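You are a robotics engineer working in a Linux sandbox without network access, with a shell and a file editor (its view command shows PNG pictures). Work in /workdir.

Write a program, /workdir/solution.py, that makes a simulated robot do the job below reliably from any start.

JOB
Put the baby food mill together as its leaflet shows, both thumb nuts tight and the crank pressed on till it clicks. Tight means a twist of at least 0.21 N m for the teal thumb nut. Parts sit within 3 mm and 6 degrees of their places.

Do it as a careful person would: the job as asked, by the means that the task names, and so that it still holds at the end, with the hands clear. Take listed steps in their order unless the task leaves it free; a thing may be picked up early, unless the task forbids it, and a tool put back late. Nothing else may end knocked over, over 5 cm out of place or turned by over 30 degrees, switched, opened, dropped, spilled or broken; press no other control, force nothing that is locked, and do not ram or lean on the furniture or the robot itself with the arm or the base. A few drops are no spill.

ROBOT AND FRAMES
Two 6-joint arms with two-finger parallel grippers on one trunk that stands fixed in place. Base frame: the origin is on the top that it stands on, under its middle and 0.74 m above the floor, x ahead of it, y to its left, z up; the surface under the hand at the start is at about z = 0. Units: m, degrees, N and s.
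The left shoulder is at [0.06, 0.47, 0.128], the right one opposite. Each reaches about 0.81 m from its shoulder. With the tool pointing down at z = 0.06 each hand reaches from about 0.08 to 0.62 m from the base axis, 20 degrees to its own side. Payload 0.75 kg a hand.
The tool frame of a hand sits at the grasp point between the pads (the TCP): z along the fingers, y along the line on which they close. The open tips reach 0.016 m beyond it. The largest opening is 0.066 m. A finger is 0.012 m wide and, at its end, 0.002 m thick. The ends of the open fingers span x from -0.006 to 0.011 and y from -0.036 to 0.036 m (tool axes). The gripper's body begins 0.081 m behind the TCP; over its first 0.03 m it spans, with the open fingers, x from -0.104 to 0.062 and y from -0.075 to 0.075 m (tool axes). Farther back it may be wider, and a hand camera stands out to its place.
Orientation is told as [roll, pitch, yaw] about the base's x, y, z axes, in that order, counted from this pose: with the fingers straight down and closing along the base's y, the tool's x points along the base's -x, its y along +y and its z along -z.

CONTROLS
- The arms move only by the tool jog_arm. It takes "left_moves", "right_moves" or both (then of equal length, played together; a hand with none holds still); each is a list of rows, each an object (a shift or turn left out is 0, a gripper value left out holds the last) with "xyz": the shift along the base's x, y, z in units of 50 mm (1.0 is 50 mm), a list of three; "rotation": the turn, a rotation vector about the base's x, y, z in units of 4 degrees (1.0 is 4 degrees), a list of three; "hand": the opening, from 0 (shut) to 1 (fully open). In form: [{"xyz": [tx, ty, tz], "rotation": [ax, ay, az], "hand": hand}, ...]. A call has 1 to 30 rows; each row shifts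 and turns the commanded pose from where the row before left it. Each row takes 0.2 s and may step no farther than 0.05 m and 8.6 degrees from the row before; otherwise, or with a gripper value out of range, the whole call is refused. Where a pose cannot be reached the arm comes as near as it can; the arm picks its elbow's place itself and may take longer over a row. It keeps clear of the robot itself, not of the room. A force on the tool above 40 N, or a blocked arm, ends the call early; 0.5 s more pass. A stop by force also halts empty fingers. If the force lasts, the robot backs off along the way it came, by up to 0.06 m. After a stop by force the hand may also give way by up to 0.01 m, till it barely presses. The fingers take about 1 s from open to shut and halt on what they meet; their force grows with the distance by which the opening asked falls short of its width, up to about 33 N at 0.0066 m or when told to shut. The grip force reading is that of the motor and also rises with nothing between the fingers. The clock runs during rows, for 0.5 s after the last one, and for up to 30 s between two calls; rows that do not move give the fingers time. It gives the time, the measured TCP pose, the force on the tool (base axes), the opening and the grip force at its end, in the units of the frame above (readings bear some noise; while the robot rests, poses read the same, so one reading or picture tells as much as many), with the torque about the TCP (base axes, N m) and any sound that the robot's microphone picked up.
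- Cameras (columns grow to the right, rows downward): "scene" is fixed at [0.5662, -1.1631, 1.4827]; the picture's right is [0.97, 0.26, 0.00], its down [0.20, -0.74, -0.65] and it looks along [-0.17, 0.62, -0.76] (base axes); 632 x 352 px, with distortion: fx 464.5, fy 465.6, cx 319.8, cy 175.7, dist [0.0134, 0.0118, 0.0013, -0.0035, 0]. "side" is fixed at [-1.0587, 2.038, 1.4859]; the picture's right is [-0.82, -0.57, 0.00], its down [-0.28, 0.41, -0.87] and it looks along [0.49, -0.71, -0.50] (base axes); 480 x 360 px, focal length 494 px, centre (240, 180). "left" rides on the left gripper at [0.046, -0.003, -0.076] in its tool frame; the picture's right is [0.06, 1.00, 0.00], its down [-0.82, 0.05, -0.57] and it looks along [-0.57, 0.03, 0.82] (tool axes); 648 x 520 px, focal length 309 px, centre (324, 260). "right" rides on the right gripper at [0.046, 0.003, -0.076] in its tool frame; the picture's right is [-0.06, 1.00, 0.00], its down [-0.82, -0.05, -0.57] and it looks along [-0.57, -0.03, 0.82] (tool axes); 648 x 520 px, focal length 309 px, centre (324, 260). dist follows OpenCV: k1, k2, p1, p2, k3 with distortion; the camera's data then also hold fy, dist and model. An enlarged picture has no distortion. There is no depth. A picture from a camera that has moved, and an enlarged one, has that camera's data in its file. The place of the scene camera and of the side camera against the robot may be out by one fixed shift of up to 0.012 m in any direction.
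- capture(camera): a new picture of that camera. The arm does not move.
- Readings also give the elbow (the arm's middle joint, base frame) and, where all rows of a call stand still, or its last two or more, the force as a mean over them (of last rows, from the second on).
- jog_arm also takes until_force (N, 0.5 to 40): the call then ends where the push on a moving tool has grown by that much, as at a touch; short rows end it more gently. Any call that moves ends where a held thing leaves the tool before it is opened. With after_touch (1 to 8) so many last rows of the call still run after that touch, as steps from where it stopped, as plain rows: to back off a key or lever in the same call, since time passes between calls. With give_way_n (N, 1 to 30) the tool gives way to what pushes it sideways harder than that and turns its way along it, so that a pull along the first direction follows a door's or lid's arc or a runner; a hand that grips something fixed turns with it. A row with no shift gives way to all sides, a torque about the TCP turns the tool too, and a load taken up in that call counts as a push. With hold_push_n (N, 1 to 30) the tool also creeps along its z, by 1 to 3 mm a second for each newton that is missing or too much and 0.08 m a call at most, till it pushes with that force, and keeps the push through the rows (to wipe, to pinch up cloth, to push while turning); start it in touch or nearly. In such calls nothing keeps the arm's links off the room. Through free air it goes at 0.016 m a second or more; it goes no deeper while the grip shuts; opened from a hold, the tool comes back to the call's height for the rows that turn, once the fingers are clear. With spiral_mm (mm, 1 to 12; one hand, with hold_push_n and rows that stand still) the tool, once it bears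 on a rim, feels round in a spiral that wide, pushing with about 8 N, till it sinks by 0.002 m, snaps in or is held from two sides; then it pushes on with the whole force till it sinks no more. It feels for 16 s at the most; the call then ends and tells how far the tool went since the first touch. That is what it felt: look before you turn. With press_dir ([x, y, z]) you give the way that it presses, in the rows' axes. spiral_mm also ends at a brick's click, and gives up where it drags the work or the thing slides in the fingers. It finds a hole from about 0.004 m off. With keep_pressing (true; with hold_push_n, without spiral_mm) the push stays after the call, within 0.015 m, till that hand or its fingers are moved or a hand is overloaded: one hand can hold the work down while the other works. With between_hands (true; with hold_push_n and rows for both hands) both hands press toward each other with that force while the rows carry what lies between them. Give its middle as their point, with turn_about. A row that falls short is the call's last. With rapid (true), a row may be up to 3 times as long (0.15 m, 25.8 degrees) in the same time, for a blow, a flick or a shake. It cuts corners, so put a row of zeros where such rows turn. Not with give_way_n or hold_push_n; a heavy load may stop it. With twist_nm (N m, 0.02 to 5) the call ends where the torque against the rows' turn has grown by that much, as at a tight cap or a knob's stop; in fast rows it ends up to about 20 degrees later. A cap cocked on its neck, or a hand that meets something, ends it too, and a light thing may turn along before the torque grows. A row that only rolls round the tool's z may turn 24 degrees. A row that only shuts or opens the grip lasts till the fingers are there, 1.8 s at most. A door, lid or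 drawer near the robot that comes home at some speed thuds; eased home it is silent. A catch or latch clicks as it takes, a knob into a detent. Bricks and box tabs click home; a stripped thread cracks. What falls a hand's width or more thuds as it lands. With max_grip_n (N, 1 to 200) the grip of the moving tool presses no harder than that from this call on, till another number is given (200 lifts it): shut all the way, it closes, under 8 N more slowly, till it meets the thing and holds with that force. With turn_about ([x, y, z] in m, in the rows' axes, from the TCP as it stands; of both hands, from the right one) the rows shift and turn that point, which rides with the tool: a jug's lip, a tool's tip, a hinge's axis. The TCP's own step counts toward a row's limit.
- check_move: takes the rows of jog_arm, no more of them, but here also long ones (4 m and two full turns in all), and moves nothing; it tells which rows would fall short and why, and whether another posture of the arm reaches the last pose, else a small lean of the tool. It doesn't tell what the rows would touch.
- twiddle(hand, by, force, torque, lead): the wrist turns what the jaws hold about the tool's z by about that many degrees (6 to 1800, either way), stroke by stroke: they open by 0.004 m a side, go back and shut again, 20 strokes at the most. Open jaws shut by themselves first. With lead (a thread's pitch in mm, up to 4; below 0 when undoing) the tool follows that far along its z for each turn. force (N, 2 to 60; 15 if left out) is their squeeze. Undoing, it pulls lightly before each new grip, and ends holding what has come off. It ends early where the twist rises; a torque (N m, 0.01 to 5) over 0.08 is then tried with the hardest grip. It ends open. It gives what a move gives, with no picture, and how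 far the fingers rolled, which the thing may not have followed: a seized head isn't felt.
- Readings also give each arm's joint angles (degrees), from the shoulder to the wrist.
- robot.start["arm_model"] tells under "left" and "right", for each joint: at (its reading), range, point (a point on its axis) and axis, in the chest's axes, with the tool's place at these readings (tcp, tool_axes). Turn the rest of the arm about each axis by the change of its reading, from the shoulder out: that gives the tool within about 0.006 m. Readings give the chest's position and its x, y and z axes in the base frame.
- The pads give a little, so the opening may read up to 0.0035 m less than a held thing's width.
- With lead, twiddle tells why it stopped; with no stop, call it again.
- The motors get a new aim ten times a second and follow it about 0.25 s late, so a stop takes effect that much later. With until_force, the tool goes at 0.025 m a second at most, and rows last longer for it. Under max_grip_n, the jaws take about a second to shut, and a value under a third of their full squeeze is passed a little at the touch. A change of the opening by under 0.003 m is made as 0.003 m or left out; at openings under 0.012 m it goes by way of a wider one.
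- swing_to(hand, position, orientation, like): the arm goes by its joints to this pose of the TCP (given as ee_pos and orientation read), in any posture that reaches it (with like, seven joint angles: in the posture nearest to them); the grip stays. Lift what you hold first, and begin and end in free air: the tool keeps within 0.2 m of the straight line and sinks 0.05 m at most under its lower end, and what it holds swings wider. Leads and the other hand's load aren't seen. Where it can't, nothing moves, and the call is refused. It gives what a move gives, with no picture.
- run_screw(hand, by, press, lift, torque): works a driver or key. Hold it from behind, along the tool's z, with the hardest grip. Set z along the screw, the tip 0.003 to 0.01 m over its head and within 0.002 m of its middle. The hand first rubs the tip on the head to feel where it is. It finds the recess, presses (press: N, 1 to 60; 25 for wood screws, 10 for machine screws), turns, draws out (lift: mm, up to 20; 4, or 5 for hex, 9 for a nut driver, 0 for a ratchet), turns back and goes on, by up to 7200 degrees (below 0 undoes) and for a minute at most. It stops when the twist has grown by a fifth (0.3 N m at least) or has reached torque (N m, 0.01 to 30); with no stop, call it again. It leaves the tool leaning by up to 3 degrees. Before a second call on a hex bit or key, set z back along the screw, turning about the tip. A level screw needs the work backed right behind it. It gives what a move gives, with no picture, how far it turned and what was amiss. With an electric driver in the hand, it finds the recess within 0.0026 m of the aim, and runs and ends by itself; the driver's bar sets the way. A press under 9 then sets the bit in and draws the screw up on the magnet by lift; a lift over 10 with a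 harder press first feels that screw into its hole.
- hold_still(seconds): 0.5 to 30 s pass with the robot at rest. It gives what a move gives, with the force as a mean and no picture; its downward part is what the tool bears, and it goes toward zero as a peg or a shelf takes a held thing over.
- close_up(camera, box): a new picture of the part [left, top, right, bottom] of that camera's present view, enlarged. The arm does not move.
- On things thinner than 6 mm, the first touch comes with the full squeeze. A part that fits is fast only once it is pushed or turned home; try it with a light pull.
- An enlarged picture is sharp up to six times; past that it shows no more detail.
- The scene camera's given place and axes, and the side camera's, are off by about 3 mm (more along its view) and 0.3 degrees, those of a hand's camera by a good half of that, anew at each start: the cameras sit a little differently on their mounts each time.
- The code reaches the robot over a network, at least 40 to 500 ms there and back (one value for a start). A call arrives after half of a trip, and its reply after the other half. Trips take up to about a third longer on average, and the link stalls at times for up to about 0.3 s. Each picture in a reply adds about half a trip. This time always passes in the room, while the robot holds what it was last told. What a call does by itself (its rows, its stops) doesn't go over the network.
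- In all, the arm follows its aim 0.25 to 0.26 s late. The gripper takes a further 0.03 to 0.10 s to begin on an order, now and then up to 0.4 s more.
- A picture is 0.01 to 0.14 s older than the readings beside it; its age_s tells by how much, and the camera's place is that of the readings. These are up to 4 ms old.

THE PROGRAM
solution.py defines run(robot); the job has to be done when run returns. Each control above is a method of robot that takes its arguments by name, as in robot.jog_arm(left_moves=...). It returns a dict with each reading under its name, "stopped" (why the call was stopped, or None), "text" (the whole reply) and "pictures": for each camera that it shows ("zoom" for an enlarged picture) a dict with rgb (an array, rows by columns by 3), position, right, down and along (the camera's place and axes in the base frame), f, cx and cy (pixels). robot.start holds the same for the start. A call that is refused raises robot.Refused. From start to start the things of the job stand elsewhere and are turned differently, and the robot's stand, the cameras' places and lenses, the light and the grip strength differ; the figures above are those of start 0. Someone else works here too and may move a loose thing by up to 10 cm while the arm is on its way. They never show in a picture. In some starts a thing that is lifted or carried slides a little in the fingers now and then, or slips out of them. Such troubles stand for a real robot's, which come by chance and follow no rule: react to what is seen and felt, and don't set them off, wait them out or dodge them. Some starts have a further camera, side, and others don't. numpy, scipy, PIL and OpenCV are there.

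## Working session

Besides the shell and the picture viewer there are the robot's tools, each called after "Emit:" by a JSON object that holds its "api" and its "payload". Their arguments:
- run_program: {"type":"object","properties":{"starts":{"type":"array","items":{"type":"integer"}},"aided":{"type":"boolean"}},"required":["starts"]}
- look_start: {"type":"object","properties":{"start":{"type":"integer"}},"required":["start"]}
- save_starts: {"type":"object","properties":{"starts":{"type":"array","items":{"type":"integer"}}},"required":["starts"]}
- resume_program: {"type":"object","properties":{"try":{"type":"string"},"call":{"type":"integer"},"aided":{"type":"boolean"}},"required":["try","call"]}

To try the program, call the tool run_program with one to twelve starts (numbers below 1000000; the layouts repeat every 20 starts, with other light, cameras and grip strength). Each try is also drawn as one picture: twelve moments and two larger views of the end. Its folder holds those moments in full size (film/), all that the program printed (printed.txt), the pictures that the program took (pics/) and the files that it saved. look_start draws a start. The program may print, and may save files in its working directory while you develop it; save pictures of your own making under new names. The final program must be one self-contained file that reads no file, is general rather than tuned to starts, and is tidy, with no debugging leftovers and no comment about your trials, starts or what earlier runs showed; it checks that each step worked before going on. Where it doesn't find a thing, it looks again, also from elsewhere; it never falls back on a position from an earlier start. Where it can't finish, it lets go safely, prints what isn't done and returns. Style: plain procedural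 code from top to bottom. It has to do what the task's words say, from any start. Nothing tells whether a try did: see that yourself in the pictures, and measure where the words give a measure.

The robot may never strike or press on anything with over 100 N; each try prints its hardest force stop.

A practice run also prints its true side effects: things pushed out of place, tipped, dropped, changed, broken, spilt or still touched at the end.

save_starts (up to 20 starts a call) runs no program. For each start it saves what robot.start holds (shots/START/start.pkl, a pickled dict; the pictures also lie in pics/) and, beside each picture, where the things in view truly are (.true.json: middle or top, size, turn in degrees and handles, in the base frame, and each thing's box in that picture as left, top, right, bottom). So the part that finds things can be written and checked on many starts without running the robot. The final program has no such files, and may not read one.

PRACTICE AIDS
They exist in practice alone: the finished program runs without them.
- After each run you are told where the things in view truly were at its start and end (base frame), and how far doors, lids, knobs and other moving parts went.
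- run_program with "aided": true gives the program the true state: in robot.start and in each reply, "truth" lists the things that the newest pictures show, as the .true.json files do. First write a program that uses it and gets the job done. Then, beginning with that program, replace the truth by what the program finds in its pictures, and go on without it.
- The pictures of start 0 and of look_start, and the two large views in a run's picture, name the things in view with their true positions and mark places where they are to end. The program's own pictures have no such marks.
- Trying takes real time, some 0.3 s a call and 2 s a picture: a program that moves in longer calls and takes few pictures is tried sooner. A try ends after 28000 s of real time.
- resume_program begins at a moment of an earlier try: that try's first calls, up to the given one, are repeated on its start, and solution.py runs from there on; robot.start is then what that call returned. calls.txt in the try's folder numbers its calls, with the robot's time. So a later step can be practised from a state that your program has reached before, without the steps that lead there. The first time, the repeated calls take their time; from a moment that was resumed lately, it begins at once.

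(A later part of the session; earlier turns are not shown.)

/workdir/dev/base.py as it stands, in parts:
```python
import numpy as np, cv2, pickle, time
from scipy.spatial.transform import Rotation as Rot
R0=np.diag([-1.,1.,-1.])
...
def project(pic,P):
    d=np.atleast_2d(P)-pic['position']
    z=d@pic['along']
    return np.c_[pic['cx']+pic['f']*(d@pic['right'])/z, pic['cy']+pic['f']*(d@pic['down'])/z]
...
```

View /workdir/dev/m.png

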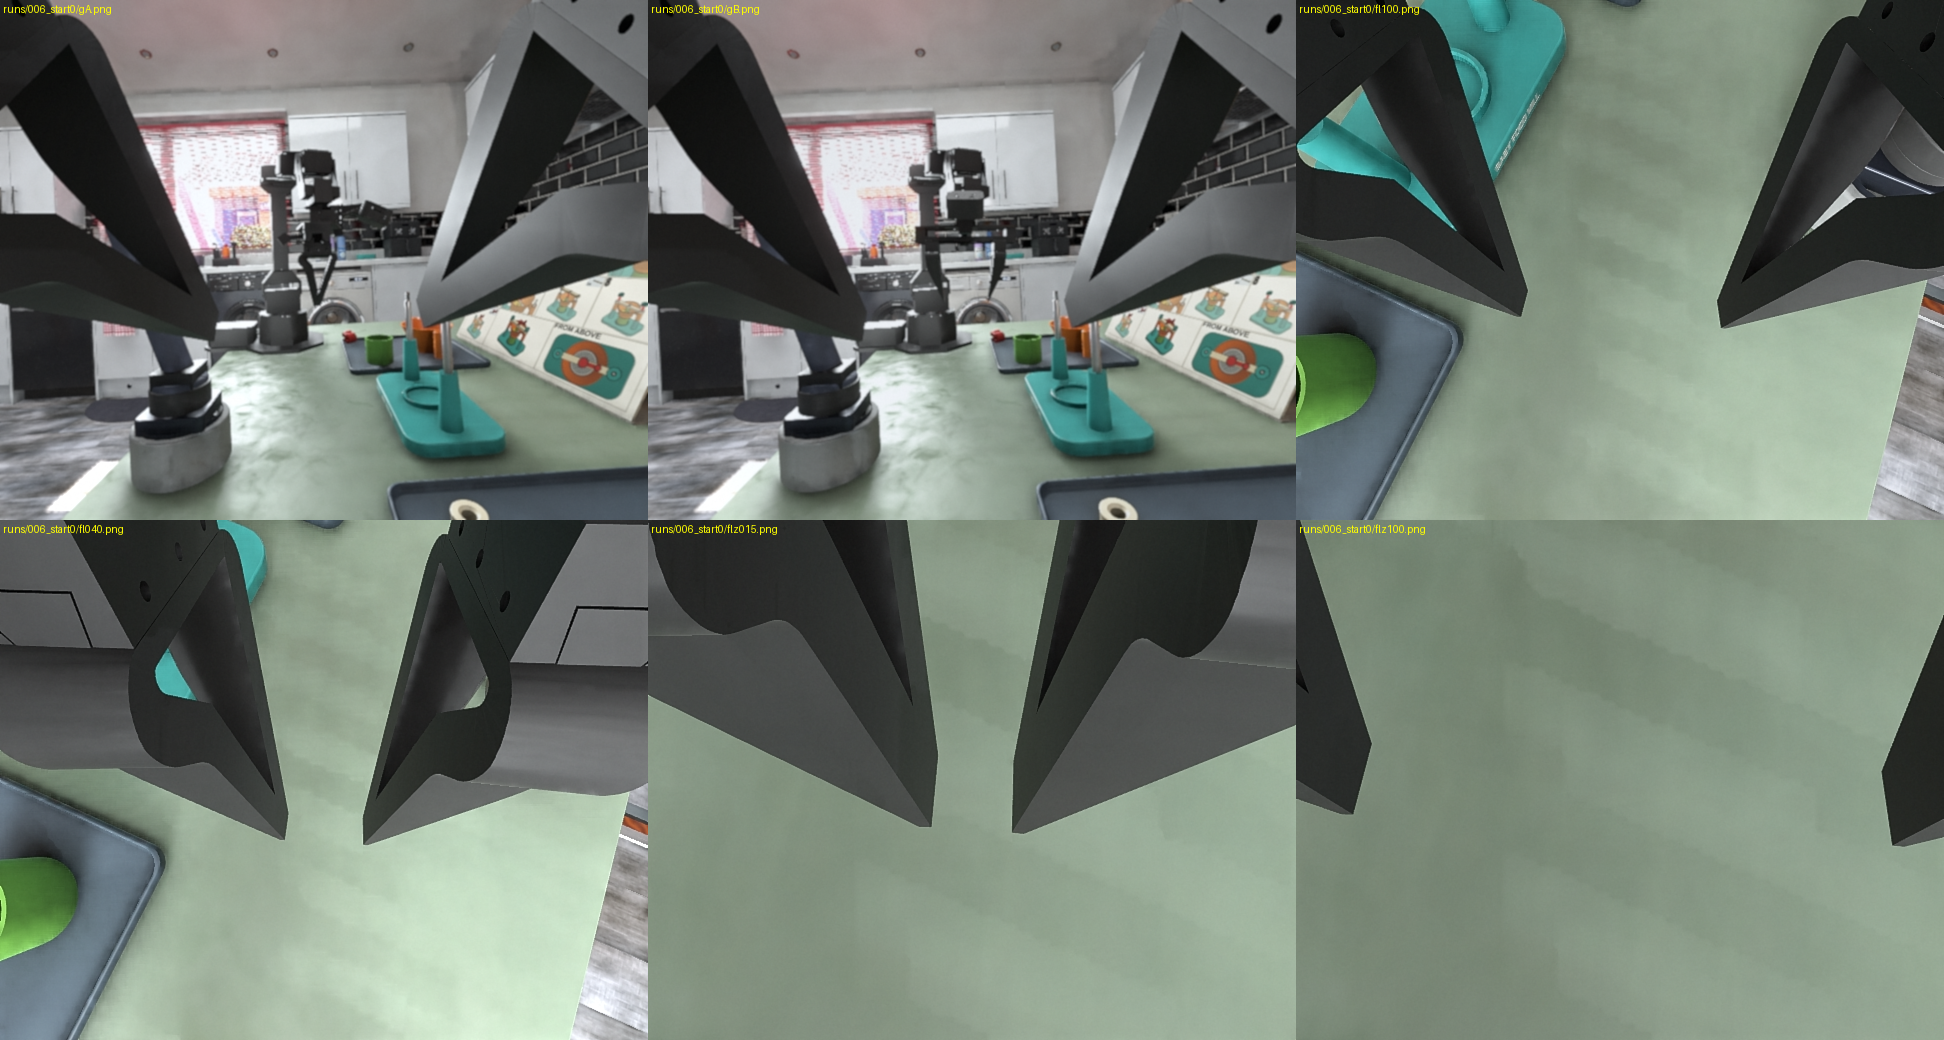

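View /workdir/dev/m2.png

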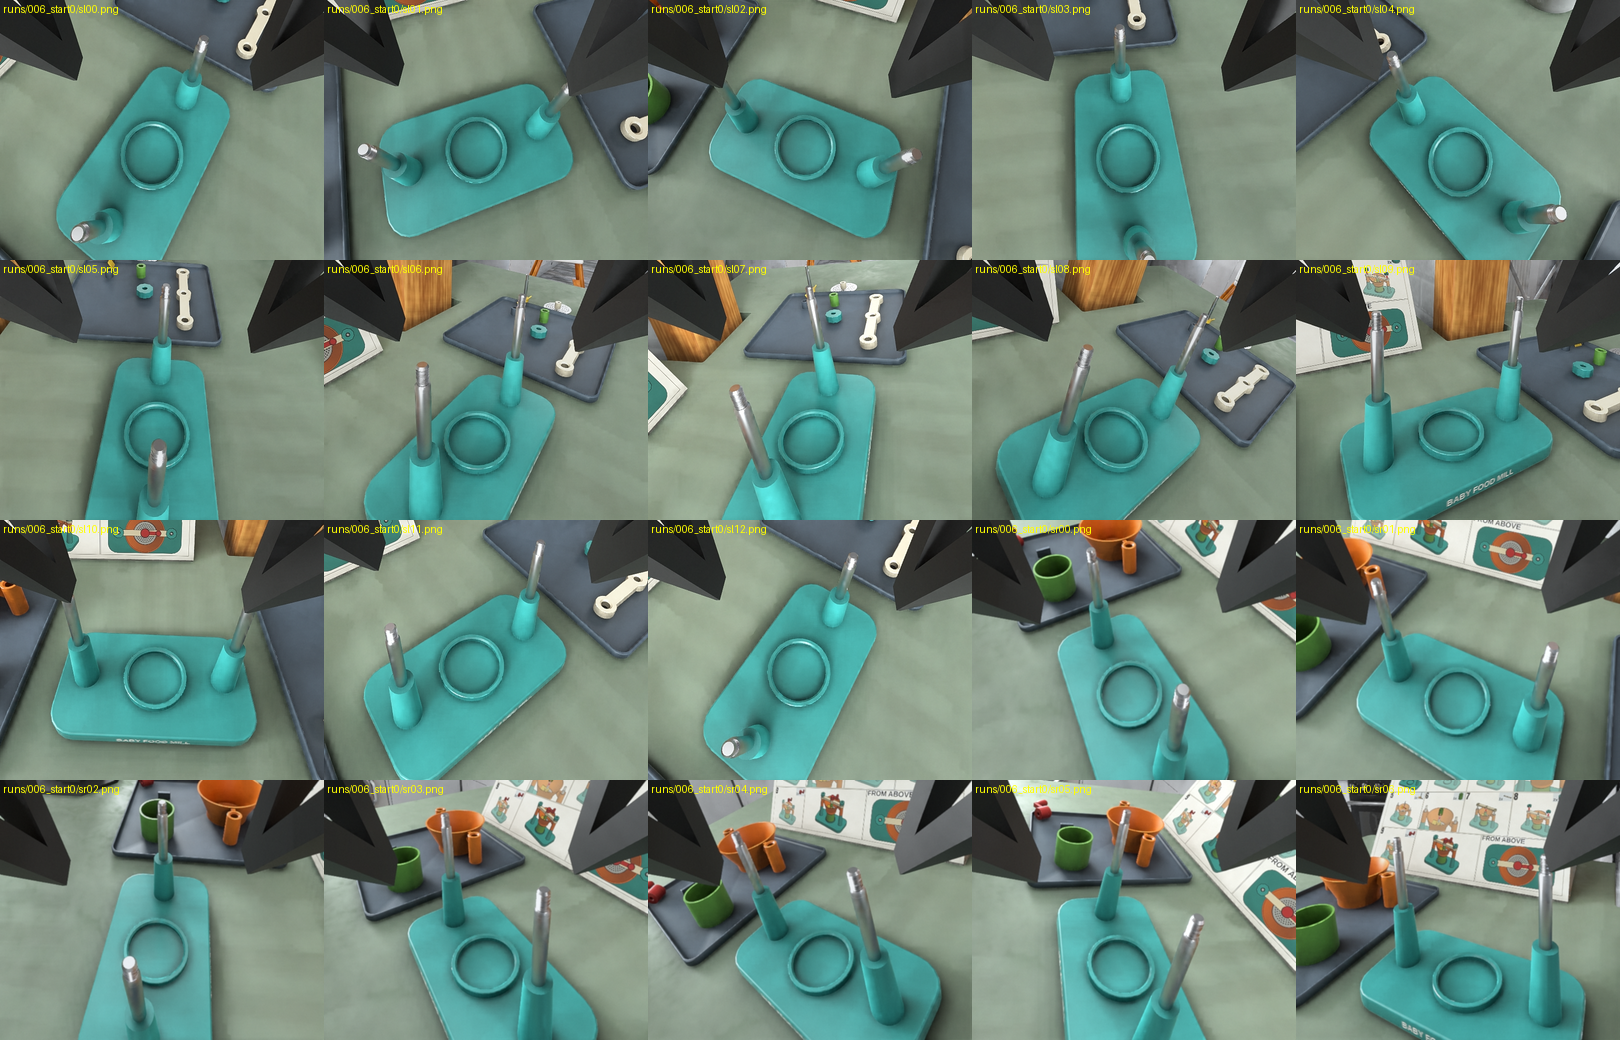

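```bash
cd /workdir; mkdir -p src; cat > src/a_geom.py <<'E'
import cv2
import numpy as np
from scipy.spatial.transform import Rotation

MM = 0.001
UP = np.array([0.0, 0.0, 1.0])


# ---------------------------------------------------------------- rigid motions

def frame(position=(0, 0, 0), axes=None):
    T = np.eye(4)
    T[:3, 3] = position
    if axes is not None:
        T[:3, :3] = axes
    return T


def turn(axis, degrees):
    vector = np.eye(3)['xyz'.index(axis)] if isinstance(axis, str) else unit(axis)
    return frame(axes=cv2.Rodrigues(vector * np.radians(degrees))[0])


def unit(vector):
    vector = np.asarray(vector, float)
    return vector / np.maximum(np.linalg.norm(vector, axis=-1, keepdims=True), 1e-12)


def inv(T):
    return frame(-T[:3, :3].T @ T[:3, 3], T[:3, :3].T)


def apply(T, points):
    return np.asarray(points, float) @ T[:3, :3].T + T[:3, 3]


def motion(step):
    """The transform of a small step: a shift and a rotation vector."""
    return frame(step[:3], cv2.Rodrigues(np.array(step[3:], float))[0])


def step_of(T):
    return np.r_[T[:3, 3], Rotation.from_matrix(T[:3, :3]).as_rotvec()]


def gap(A, B):
    """Shift and rotation vector, in base axes, that lead from pose A to pose B."""
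    return np.r_[B[:3, 3] - A[:3, 3], Rotation.from_matrix(B[:3, :3] @ A[:3, :3].T).as_rotvec()]


def nudged(T, step):
    return frame(T[:3, 3] + step[:3], motion(step)[:3, :3] @ T[:3, :3])


def raised(T, height):
    return frame((0, 0, height)) @ T


def angle(a, b):
    return np.degrees(np.arccos(np.clip(unit(a) @ unit(b), -1, 1)))


# ---------------------------------------------------------------- meshes, drawn in millimetres

COLOURS = ['other', 'teal', 'green', 'orange', 'yellow', 'red', 'cream', 'steel', 'tray', 'finger']


def lathe(colour, profile, x=0.0, sides=32):
    """A solid of revolution; its (radius, height) profile climbs the outer wall."""
    around = np.arange(sides) * 2 * np.pi / sides
    ring = np.c_[np.cos(around), np.sin(around)] * (1 + np.pi ** 2 / (3 * sides ** 2))
    points = np.vstack([np.c_[ring * r + (x, 0), np.full(sides, z)] for r, z in profile])
    faces = []
    for i in range(len(profile)):
        j = (i + 1) % len(profile)
        for k in range(sides):
            m = (k + 1) % sides
            if profile[i][0] > 0:
                faces.append((i * sides + k, i * sides + m, j * sides + m))
            if profile[j][0] > 0:
                faces.append((i * sides + k, j * sides + m, j * sides + k))
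    return points, np.array(faces), colour


def hull(colour, points):
    """The convex solid round the points."""
    points = np.array(points, float)
    shell = ConvexHull(points)
    faces = shell.simplices.copy()
    a, b, c = points[faces.T]
    inward = np.sum(np.cross(b - a, c - a) * shell.equations[:, :3], 1) < 0
    faces[inward] = faces[inward, ::-1]
    return points, faces, colour


def box(colour, xs, ys, zs, T=np.eye(4)):
    return hull(colour, apply(T, [(x, y, z) for x in xs for y in ys for z in zs]))


def slab(colour, half_x, half_y, corner, zs):
    """A plate with rounded corners."""
    arc = np.radians(np.linspace(0, 90, 7))
    return hull(colour, [(sx * (half_x - corner + corner * np.cos(a)), sy * (half_y - corner + corner * np.sin(a)), z)
                         for a in arc for sx in (-1, 1) for sy in (-1, 1) for z in zs])


def solid(*pieces):
    """One mesh of several pieces, with its edges and the two faces at each."""
    points, faces, colours, edges, sides = [], [], [], [], []
    for P, F, colour in pieces:
        _, first, same = np.unique(np.round(P, 4) + 0.0, axis=0, return_index=True, return_inverse=True)
        F = first[same.ravel()][F] + len(points)
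        met = {}
        for k, face in enumerate(F, len(faces)):
            for a, b in zip(face, np.roll(face, 1)):
                if (b, a) in met:
                    edges.append((a, b))
                    sides.append((k, met[b, a]))
                met[a, b] = k
        points += list(P * MM)
        faces += list(F)
        colours += [COLOURS.index(colour)] * len(F)
    points, faces, edges, sides = map(np.array, (points, faces, edges, sides))
    a, b, c = points[faces.T]
    normals = unit(np.cross(b - a, c - a))
    bend = np.sum(normals[sides[:, 0]] * normals[sides[:, 1]], 1)
    keep = bend < 0.9999
    return dict(points=points, faces=faces, colours=np.array(colours), normals=normals,
                edges=edges[keep], sides=sides[keep], crease=bend[keep] < 0.85)
E
sed -i 's/^from scipy.spatial.transform import Rotation/from scipy.spatial import ConvexHull, cKDTree\nfrom scipy.spatial.transform import Rotation/' src/a_geom.py
cat > src/c_vision.py <<'E'


# ---------------------------------------------------------------- pictures and edge fitting

HUES = {'teal': (177, 20, 0.36), 'green': (100, 26, 0.36), 'orange': (23, 11, 0.5), 'yellow': (49, 12, 0.3),
        'red': (358, 11, 0.42)}


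def ramp(value, low, high):
    return np.clip((value - low) / (high - low), 0, 1)


def view_of(picture):
    """A picture with its camera and, for each colour of the parts, a map of how well the pixels match it."""
    rgb = cv2.GaussianBlur(np.asarray(picture['rgb'], np.float32) / 255, (0, 0), 0.8)
    hue, saturation, value = cv2.split(cv2.cvtColor(rgb, cv2.COLOR_RGB2HSV))
    maps = np.zeros((len(COLOURS),) + hue.shape, np.float32)
    for colour, (middle, spread, least) in HUES.items():
        off = np.abs((hue - middle + 180) % 360 - 180)
        maps[COLOURS.index(colour)] = (ramp(off, spread + 6, spread - 2) * ramp(saturation, least - 0.08, least + 0.08)
                                       * ramp(value, 0.05, 0.11))
    warm = rgb[..., 0] - np.maximum(rgb[..., 2] + 0.01, rgb[..., 1] - 0.035)
    maps[COLOURS.index('cream')] = (ramp(warm + ramp(value, 0.85, 0.97) * 0.04, -0.01, 0.02) * ramp(saturation, 0.42, 0.3)
                                    * ramp(value, 0.25, 0.4))
    u, _, vt = np.linalg.svd(np.c_[picture['right'], picture['down'], picture['along']])
    return dict(lab=cv2.cvtColor(rgb, cv2.COLOR_RGB2Lab), maps=maps, camera=frame(picture['position'], u @ vt),
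                f=picture['f'], centre=np.array([picture['cx'] - 0.5, picture['cy'] - 0.5]), size=np.array(hue.shape[::-1]))


def pixels(view, points):
    local = apply(inv(view['camera']), points)
    return view['centre'] + view['f'] * local[..., :2] / np.maximum(local[..., 2:], 1e-3)


def rays(view, spots):
    """Directions through pixels, in the camera's axes, of depth one."""
    spots = np.atleast_2d(spots)
    return np.c_[(spots - view['centre']) / view['f'], np.ones(len(spots))]


def cast(view, bodies, spots):
    """Depth, colour, normal and body number of what each pixel should show."""
    through = rays(view, spots).astype(np.float32)
    depth, colour = np.full(len(through), 9.0), np.zeros(len(through), int)
    normal, owner = np.zeros((len(through), 3)), np.full(len(through), -1)
    for number, (mesh, pose) in enumerate(bodies):
        T = inv(view['camera']) @ pose
        points, normals = apply(T, mesh['points']), mesh['normals'] @ T[:3, :3].T
        near = np.arange(len(through))
        if points[:, 2].min() > 0.002:
            flat = points[:, :2] / points[:, 2:]
            near = np.flatnonzero(np.all((through[:, :2] >= flat.min(0)) & (through[:, :2] <= flat.max(0)), 1))
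        offset = np.sum(normals * points[mesh['faces'][:, 0]], 1)
        front = np.flatnonzero(offset < 0)
        a, b, c = points[mesh['faces'][front].T]
        inside = np.ones((len(near), len(front)), bool)
        for p, q in ((a, b), (b, c), (c, a)):
            inside &= through[near] @ np.cross(p, q).T.astype(np.float32) <= 0
        ray, face = np.nonzero(inside)
        ray, face = near[ray], front[face]
        far = offset[face] / np.minimum(np.sum(normals[face] * through[ray], 1), -1e-9)
        order = np.argsort(-far)
        order = order[far[order] < depth[ray[order]]]
        ray, face = ray[order], face[order]
        depth[ray], colour[ray], normal[ray], owner[ray] = far[order], mesh['colours'][face], normals[face], number
    return depth, colour, normal, owner


def outline(view, bodies, others, most):
    """Points on the edges of the bodies that the view should show, with the way across them and the colours beside."""
    ends = []
    for mesh, pose in bodies:
        eye = apply(inv(pose), view['camera'][:3, 3])
        facing = np.sum(mesh['normals'] * (eye - mesh['points'][mesh['faces'][:, 0]]), 1) > 0
        one, two = facing[mesh['sides'].T]
        ends.append(apply(pose, mesh['points'][mesh['edges'][(one != two) | (one & mesh['crease'])]]))
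    ends = np.vstack(ends)
    ends = ends[apply(inv(view['camera']), ends)[..., 2].min(1) > 0.01]
    flat = pixels(view, ends)
    shown = np.all((flat.max(1) > 0) & (flat.min(1) < view['size']), 1)
    ends, flat = ends[shown], flat[shown]
    along = flat[:, 1] - flat[:, 0]
    run = np.r_[0, np.cumsum(np.minimum(np.linalg.norm(along, axis=1), view['size'][0]))]
    marks = np.arange(0.5, run[-1], max(2.5, run[-1] / most))
    k = np.searchsorted(run, marks) - 1
    share = ((marks - run[k]) / (run[k + 1] - run[k]))[:, None]
    points = ends[k, 0] * (1 - share) + ends[k, 1] * share
    across = unit(along[k][:, ::-1] * (1, -1))
    spots = pixels(view, points)
    shown = np.all((spots > 4) & (spots < view['size'] - 5), 1)
    points, across, spots = points[shown], across[shown], spots[shown]
    depth, colour, normal, owner = (x.reshape(2, len(spots), *x.shape[1:]) for x in
                                    cast(view, bodies + others, np.r_[spots - 0.7 * across, spots + 0.7 * across]))
    distance = apply(inv(view['camera']), points)[:, 2]
    pixel = distance / view['f']
    grazing = np.abs(np.sum(normal * unit(rays(view, spots)), 2))
    touching = np.abs(depth - distance) < 0.3 * MM + 1.5 * pixel / np.maximum(grazing, 0.12)
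    seen = np.any(touching & (owner >= 0) & (owner < len(bodies)), 0) & np.all(touching | (depth > distance), 0)
    jump = ~touching.all(0) | (colour[0] != colour[1])
    keep = seen & (jump | (np.sum(normal[0] * normal[1], 1) < 0.85))
    return dict(points=points[keep], across=across[keep], spots=spots[keep], colours=colour[:, keep], jump=jump[keep])


def edge_candidates(view, line, reach):
    """For each outline point, the three best edges across it: their offsets in pixels and their weights."""
    steps = np.arange(-reach - 4, reach + 5, dtype=np.float32)
    grid = (line['spots'][:, None] + line['across'][:, None] * steps[:, None]).astype(np.float32)
    side = (line['across'][:, None, ::-1] * (1.2, -1.2)).astype(np.float32)

    def sample(image):
        return sum(cv2.remap(image, grid + k * side, None, cv2.INTER_LINEAR, borderMode=cv2.BORDER_REPLICATE)
                   for k in (-1, 0, 1)) / 3

    lab = sample(view['lab'])
    slope = np.linalg.norm(lab[:, 2:] - lab[:, :-2], axis=2)[:, 2:-2]
    before, now, after = slope[:, :-2], slope[:, 1:-1], slope[:, 2:]
    first, second = line['colours']
    gate = np.where((first == second)[:, None], 0.15, np.full(now.shape, 0.3))
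    known = np.zeros(len(first), bool)
    for colour in np.unique(line['colours']):
        if COLOURS[colour] in HUES or COLOURS[colour] == 'cream':
            match = sample(view['maps'][colour])
            low = np.maximum(match[:, :-8], match[:, 2:-6]), np.minimum(match[:, :-8], match[:, 2:-6])
            high = np.maximum(match[:, 8:], match[:, 6:-2]), np.minimum(match[:, 8:], match[:, 6:-2])
            score = np.where(((first == colour) & (second == colour))[:, None], 0.35 * low[0] * high[0],
                             np.where((first == colour)[:, None], low[0] * (1 - 0.9 * high[1]), high[0] * (1 - 0.9 * low[1])))
            here = (first == colour) | (second == colour)
            gate[here] = np.maximum(gate[here] * known[here, None], score[here])
            known |= here
    weight = np.where((now >= before) & (now > after), gate * now ** 2 / (now ** 2 + 16), 0)
    fine = 0.5 * (after - before) / np.maximum(2 * now - before - after, 1e-6)
    best = np.argsort(-weight * np.exp(-0.5 * (steps[4:-4] / reach) ** 2), axis=1)[:, :3]
    return np.take_along_axis(steps[4:-4] + np.clip(fine, -0.5, 0.5), best, 1), np.take_along_axis(weight, best, 1)


def fit(views, bodies, others, origin, spread, search, most=900):
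    """Move the bodies as one until their edges lie on those of the views.

    spread is the doubt about the three shifts (mm) and turns (degrees) in the frame origin, search how far off (mm) an
    edge is first sought. Gives the move, the share of the colour edges that were found, and the remaining doubt."""
    prior = np.diag(1 / np.r_[np.array(spread[:3]) * MM, np.radians(spread[3:])] ** 2)
    state, information, share = np.eye(4), prior, 0.0
    widths = [search * MM * 0.55 ** k for k in range(9) if search * 0.55 ** k > 0.9] + [0.8 * MM] * 2
    for width in widths:
        now = origin @ state
        moved = [(mesh, now @ inv(origin) @ pose) for mesh, pose in bodies]
        rows = []
        for view in views:
            line = outline(view, moved, others, most)
            if len(line['points']) < 8:
                continue
            local = apply(inv(view['camera']), line['points'])
            scale = local[:, 2] / view['f']
            offsets, weights = edge_candidates(view, line, int(np.clip(width / np.median(scale), 3, 70)))
            pull = np.c_[line['across'], -np.sum(line['across'] * local[:, :2], 1) / local[:, 2]]
            pull = pull @ view['camera'][:3, :3].T @ now[:3, :3]
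            rows.append((np.c_[pull, np.cross(apply(inv(now), line['points']), pull)], offsets * scale[:, None], weights,
                         scale, line['colours'][0] != line['colours'][1]))
        if not rows:
            return np.eye(4), 0.0, np.linalg.inv(prior)
        J, offsets, weights, scale, border = (np.concatenate(x) for x in zip(*rows))
        step = np.zeros(6)
        for sigma in width * np.array([0.7, 0.6, 0.5, 0.4, 0.3, 0.25, 0.2]):
            sigma = np.maximum(sigma, 0.8 * scale)[:, None]
            miss = offsets - (J @ step)[:, None]
            like = weights * np.exp(-0.5 * (miss / sigma) ** 2)
            belief = like / (like.sum(1, keepdims=True) + 0.04) * weights / sigma ** 2 * min(1, 60 / len(J))
            information = J.T @ (J * belief.sum(1)[:, None]) + prior
            step = np.linalg.solve(information, J.T @ np.sum(belief * offsets, 1) - prior @ step_of(state))
        state = state @ motion(step)
        found = np.any((np.abs(miss) < np.maximum(0.6 * MM, 1.5 * scale)[:, None]) & (weights > 0.1), 1)
        share = found[border].sum() / max(border.sum(), 15)
    return origin @ state @ inv(origin), share, np.linalg.inv(information)


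def silhouette(view, bodies, colour=None, shrink=1):
    """The pixels that the bodies, or their faces of one colour, cover."""
    mask = np.zeros(view['size'][::-1] // shrink, np.uint8)
    for mesh, pose in bodies:
        eye = apply(inv(pose), view['camera'][:3, 3])
        use = np.sum(mesh['normals'] * (eye - mesh['points'][mesh['faces'][:, 0]]), 1) > 0
        if colour:
            use &= mesh['colours'] == COLOURS.index(colour)
        flat = np.clip((pixels(view, apply(pose, mesh['points'])) + 0.5) / shrink - 0.5, -3000, 3000)
        for triangle in np.round(flat[mesh['faces'][use]] * 8).astype(np.int32):
            cv2.fillConvexPoly(mask, triangle, 1, shift=3)
    return mask
E
cat > dev/dv.py <<'E'
import sys,pickle,glob,os
for _f in sorted(glob.glob('/workdir/src/[a-c]*.py')): exec(compile(open(_f).read(),_f,'exec'))
np.set_printoptions(precision=2,suppress=True,linewidth=170)
def load(f):
    p=pickle.load(open(f,'rb')); v=view_of(p); v['pic']=p; v['rgb']=p['rgb']; v['name']=f; return v
def draw(v,bodies,others=[],up=1):
    im=cv2.resize(np.ascontiguousarray(v['rgb'][...,::-1]),None,fx=up,fy=up,interpolation=cv2.INTER_CUBIC)
    L=outline(v,bodies,others,2500)
    for s in L['spots']:
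        x,y=np.round((s+.5)*up-.5).astype(int); im[y:y+1+(up>1),x:x+1+(up>1)]=(255,0,255)
    return im[::-1,::-1]
def sheet(ims,out='/workdir/dev/m.png',cols=3,scale=1):
    ims=[cv2.resize(i,None,fx=scale,fy=scale,interpolation=cv2.INTER_AREA) for i in ims]
    h=max(i.shape[0] for i in ims); w=max(i.shape[1] for i in ims)
    W=np.zeros((h*((len(ims)+cols-1)//cols),w*cols,3),np.uint8)
    for k,i in enumerate(ims): W[k//cols*h:k//cols*h+i.shape[0],k%cols*w:k%cols*w+i.shape[1]]=i
    cv2.imwrite(out,W)
def coarse(v,bodies,colour):
    m=silhouette(v,bodies,colour,4).astype(np.float32); o=cv2.resize(v['maps'][COLOURS.index(colour)],m.shape[::-1],interpolation=cv2.INTER_AREA)
    P=45; o=cv2.copyMakeBorder(2*o-1,P,P,P,P,cv2.BORDER_CONSTANT,value=0)
    r=cv2.matchTemplate(o,m,cv2.TM_CCORR); y,x=np.unravel_index(r.argmax(),r.shape)
    ys,xs=np.nonzero(m); c=np.array([xs.mean(),ys.mean()])*4
    a,b=unit(rays(v,c)[0]),unit(rays(v,c+4*np.array([x-P,y-P]))[0])
    v['camera']=v['camera']@motion(np.r_[0,0,0,np.cross(b,a)])
def deg(s): return np.r_[s[:3]*1000,np.degrees(s[3:])]
def shape_fit(make,par,free,views,poses,others=lambda v:[],spread=(20,20,20,5,5,5),iters=3,search=2):
    """joint refinement of shape parameters with a free pose per view"""
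    par=dict(par)
    for it in range(iters):
        mesh=make(par); H=np.zeros((len(free),)*2); g=np.zeros(len(free)); sh=[]
        D=[(make({**par,k:par[k]+0.02})['points']-mesh['points'])/0.02 for k in free]
        for i,v in enumerate(views):
            M,s,_=fit([v],[(mesh,poses[i])],others(v),poses[i],spread,search); poses[i]=T=M@poses[i]; sh.append(s)
            L=outline(v,[(mesh,T)],others(v),1500); loc=apply(inv(v['camera']),L['points']); sc=loc[:,2]/v['f']
            off,w=edge_candidates(v,L,int(np.clip(search*MM/np.median(sc),3,40))); off=off*sc[:,None]
            sg=np.maximum(search*MM*0.5*0.7**it,sc)[:,None]; like=w*np.exp(-.5*(off/sg)**2); b=like/(like.sum(1,keepdims=True)+.04)*w/(sc[:,None]+1e-4)**2
            pull=np.c_[L['across'],-np.sum(L['across']*loc[:,:2],1)/loc[:,2]]@v['camera'][:3,:3].T@T[:3,:3]
            P=apply(inv(T),L['points']); A,B=mesh['points'][mesh['edges'].T]
            t=np.clip(np.einsum('ijk,jk->ij',P[:,None]-A,B-A)/np.sum((B-A)**2,1),0,1)
            e=np.linalg.norm(A+t[...,None]*(B-A)-P[:,None],axis=2).argmin(1); t=t[np.arange(len(P)),e][:,None]
            Js=np.array([np.sum(pull*(d[mesh['edges'][e,0]]*(1-t)+d[mesh['edges'][e,1]]*t),1) for d in D]).T
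            J=np.c_[pull,np.cross(P,pull),Js]; Hh=J.T@(J*b.sum(1)[:,None]); gg=J.T@np.sum(b*off,1)
            Hh[:6,:6]+=np.diag(1/np.r_[np.array(spread[:3])*MM,np.radians(spread[3:])]**2)
            K=np.linalg.solve(Hh[:6,:6],Hh[:6,6:]); H+=Hh[6:,6:]-Hh[6:,:6]@K; g+=gg[6:]-K.T@gg[:6]
        d=np.linalg.solve(H+np.eye(len(free))*4,g)
        for k,x in zip(free,d): par[k]=round(float(par[k]+x),2)
    print(par,'\n shares',np.array(sh),'\n sd',dict(zip(free,np.round(np.sqrt(np.diag(np.linalg.inv(H+np.eye(len(free))*1e-3))),2).tolist())))
    return par
E
cat > dev/s1.py <<'E'
exec(open('/workdir/dev/dv.py').read())
def make(p):
    ps=[slab('teal',100,p['hy'],p['cr'],(0,p['pt'])),lathe('teal',[(p['ro'],p['pt']),(p['ro'],p['rh']),(p['rc'],p['rh']),(p['ri'],p['rh']-2),(p['ri'],p['pt'])],sides=48)]
    for s in(-1,1):
        ps+=[lathe('teal',[(0,p['pt']),(p['c0'],p['pt']),(p['c1'],p['ch']),(0,p['ch'])],s*p['px'],24),lathe('steel',[(0,p['ch']),(p['r1'],p['ch']),(p['r1'],p['h1']),(p['r2'],p['h1']+1),(p['r2'],p['h2']-1.5),(p['r3'],p['h2']),(0,p['h2'])],s*p['px'],20)]
    return solid(*ps)
par=dict(hy=55,cr=22,pt=14,ro=32.5,rh=20,rc=30,ri=28,c0=13,c1=10,ch=70,px=72,r1=5,h1=137,r2=4,h2=154,r3=2.8)
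vs=[load(f) for f in sorted(glob.glob('runs/006_start0/s[lr]*.pkl'))]
T=frame((.295,.07,0))@turn('z',-90); mesh=make(par); poses=[]
import time
for v in vs:
    t=time.time(); coarse(v,[(mesh,T)],'teal'); M,s,_=fit([v],[(mesh,T)],[],T,(20,20,20,5,5,5),10); poses.append(M@T)
print(time.time()-t)
for s in (5,3,2): par=shape_fit(make,par,list(par),vs,poses,search=s)
sheet([draw(vs[i],[(make(par),poses[i])]) for i in (1,6,9,10,14,19)])
E
python3 dev/s1.py
```

```text
0.06844305992126465
{'hy': 54.82, 'cr': 25.01, 'pt': 12.93, 'ro': 32.0, 'rh': 17.19, 'rc': 29.61, 'ri': 29.14, 'c0': 12.78, 'c1': 10.05, 'ch': 74.82, 'px': 72.42, 'r1': 4.73, 'h1': 136.53, 'r2': 3.67, 'h2': 150.09, 'r3': 3.2} 
 shares [0.87 0.84 0.83 0.92 0.85 0.96 0.95 0.94 0.94 0.92 0.79 0.95 0.92 0.92 0.86 0.94 0.94 0.9  0.9  0.9  0.92] 
 sd {'hy': 0.02, 'cr': 0.07, 'pt': 0.09, 'ro': 0.02, 'rh': 0.09, 'rc': 0.02, 'ri': 0.03, 'c0': 0.04, 'c1': 0.02, 'ch': 0.11, 'px': 0.03, 'r1': 0.01, 'h1': 0.14, 'r2': 0.03, 'h2': 0.14, 'r3': 0.04}
{'hy': 54.87, 'cr': 25.03, 'pt': 12.88, 'ro': 32.18, 'rh': 17.51, 'rc': 29.01, 'ri': 29.9, 'c0': 12.8, 'c1': 10.07, 'ch': 74.93, 'px': 72.3, 'r1': 4.82, 'h1': 136.7, 'r2': 3.81, 'h2': 149.89, 'r3': 3.18} 
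 shares [0.91 0.85 0.84 0.94 0.86 0.97 0.98 0.96 0.97 0.98 0.81 0.96 0.92 0.94 0.89 0.94 0.99 0.97 0.97 0.92 0.92] 
 sd {'hy': 0.02, 'cr': 0.07, 'pt': 0.09, 'ro': 0.02, 'rh': 0.09, 'rc': 0.03, 'ri': 0.05, 'c0': 0.04, 'c1': 0.02, 'ch': 0.11, 'px': 0.03, 'r1': 0.01, 'h1': 0.14, 'r2': 0.03, 'h2': 0.14, 'r3': 0.04}
{'hy': 54.87, 'cr': 25.05, 'pt': 13.12, 'ro': 32.62, 'rh': 19.34, 'rc': 28.34, 'ri': 31.09, 'c0': 12.82, 'c1': 10.05, 'ch': 75.0, 'px': 72.34, 'r1': 4.86, 'h1': 136.55, 'r2': 3.87, 'h2': 149.98, 'r3': 3.07} 
 shares [0.9  0.85 0.85 0.94 0.85 0.97 0.98 0.96 0.96 0.97 0.81 0.97 0.93 0.94 0.89 0.94 0.98 0.97 0.97 0.92 0.93] 
 sd {'hy': 0.02, 'cr': 0.07, 'pt': 0.09, 'ro': 0.02, 'rh': 0.09, 'rc': 0.02, 'ri': 0.08, 'c0': 0.04, 'c1': 0.02, 'ch': 0.11, 'px': 0.04, 'r1': 0.02, 'h1': 0.15, 'r2': 0.03, 'h2': 0.14, 'r3': 0.05}
```

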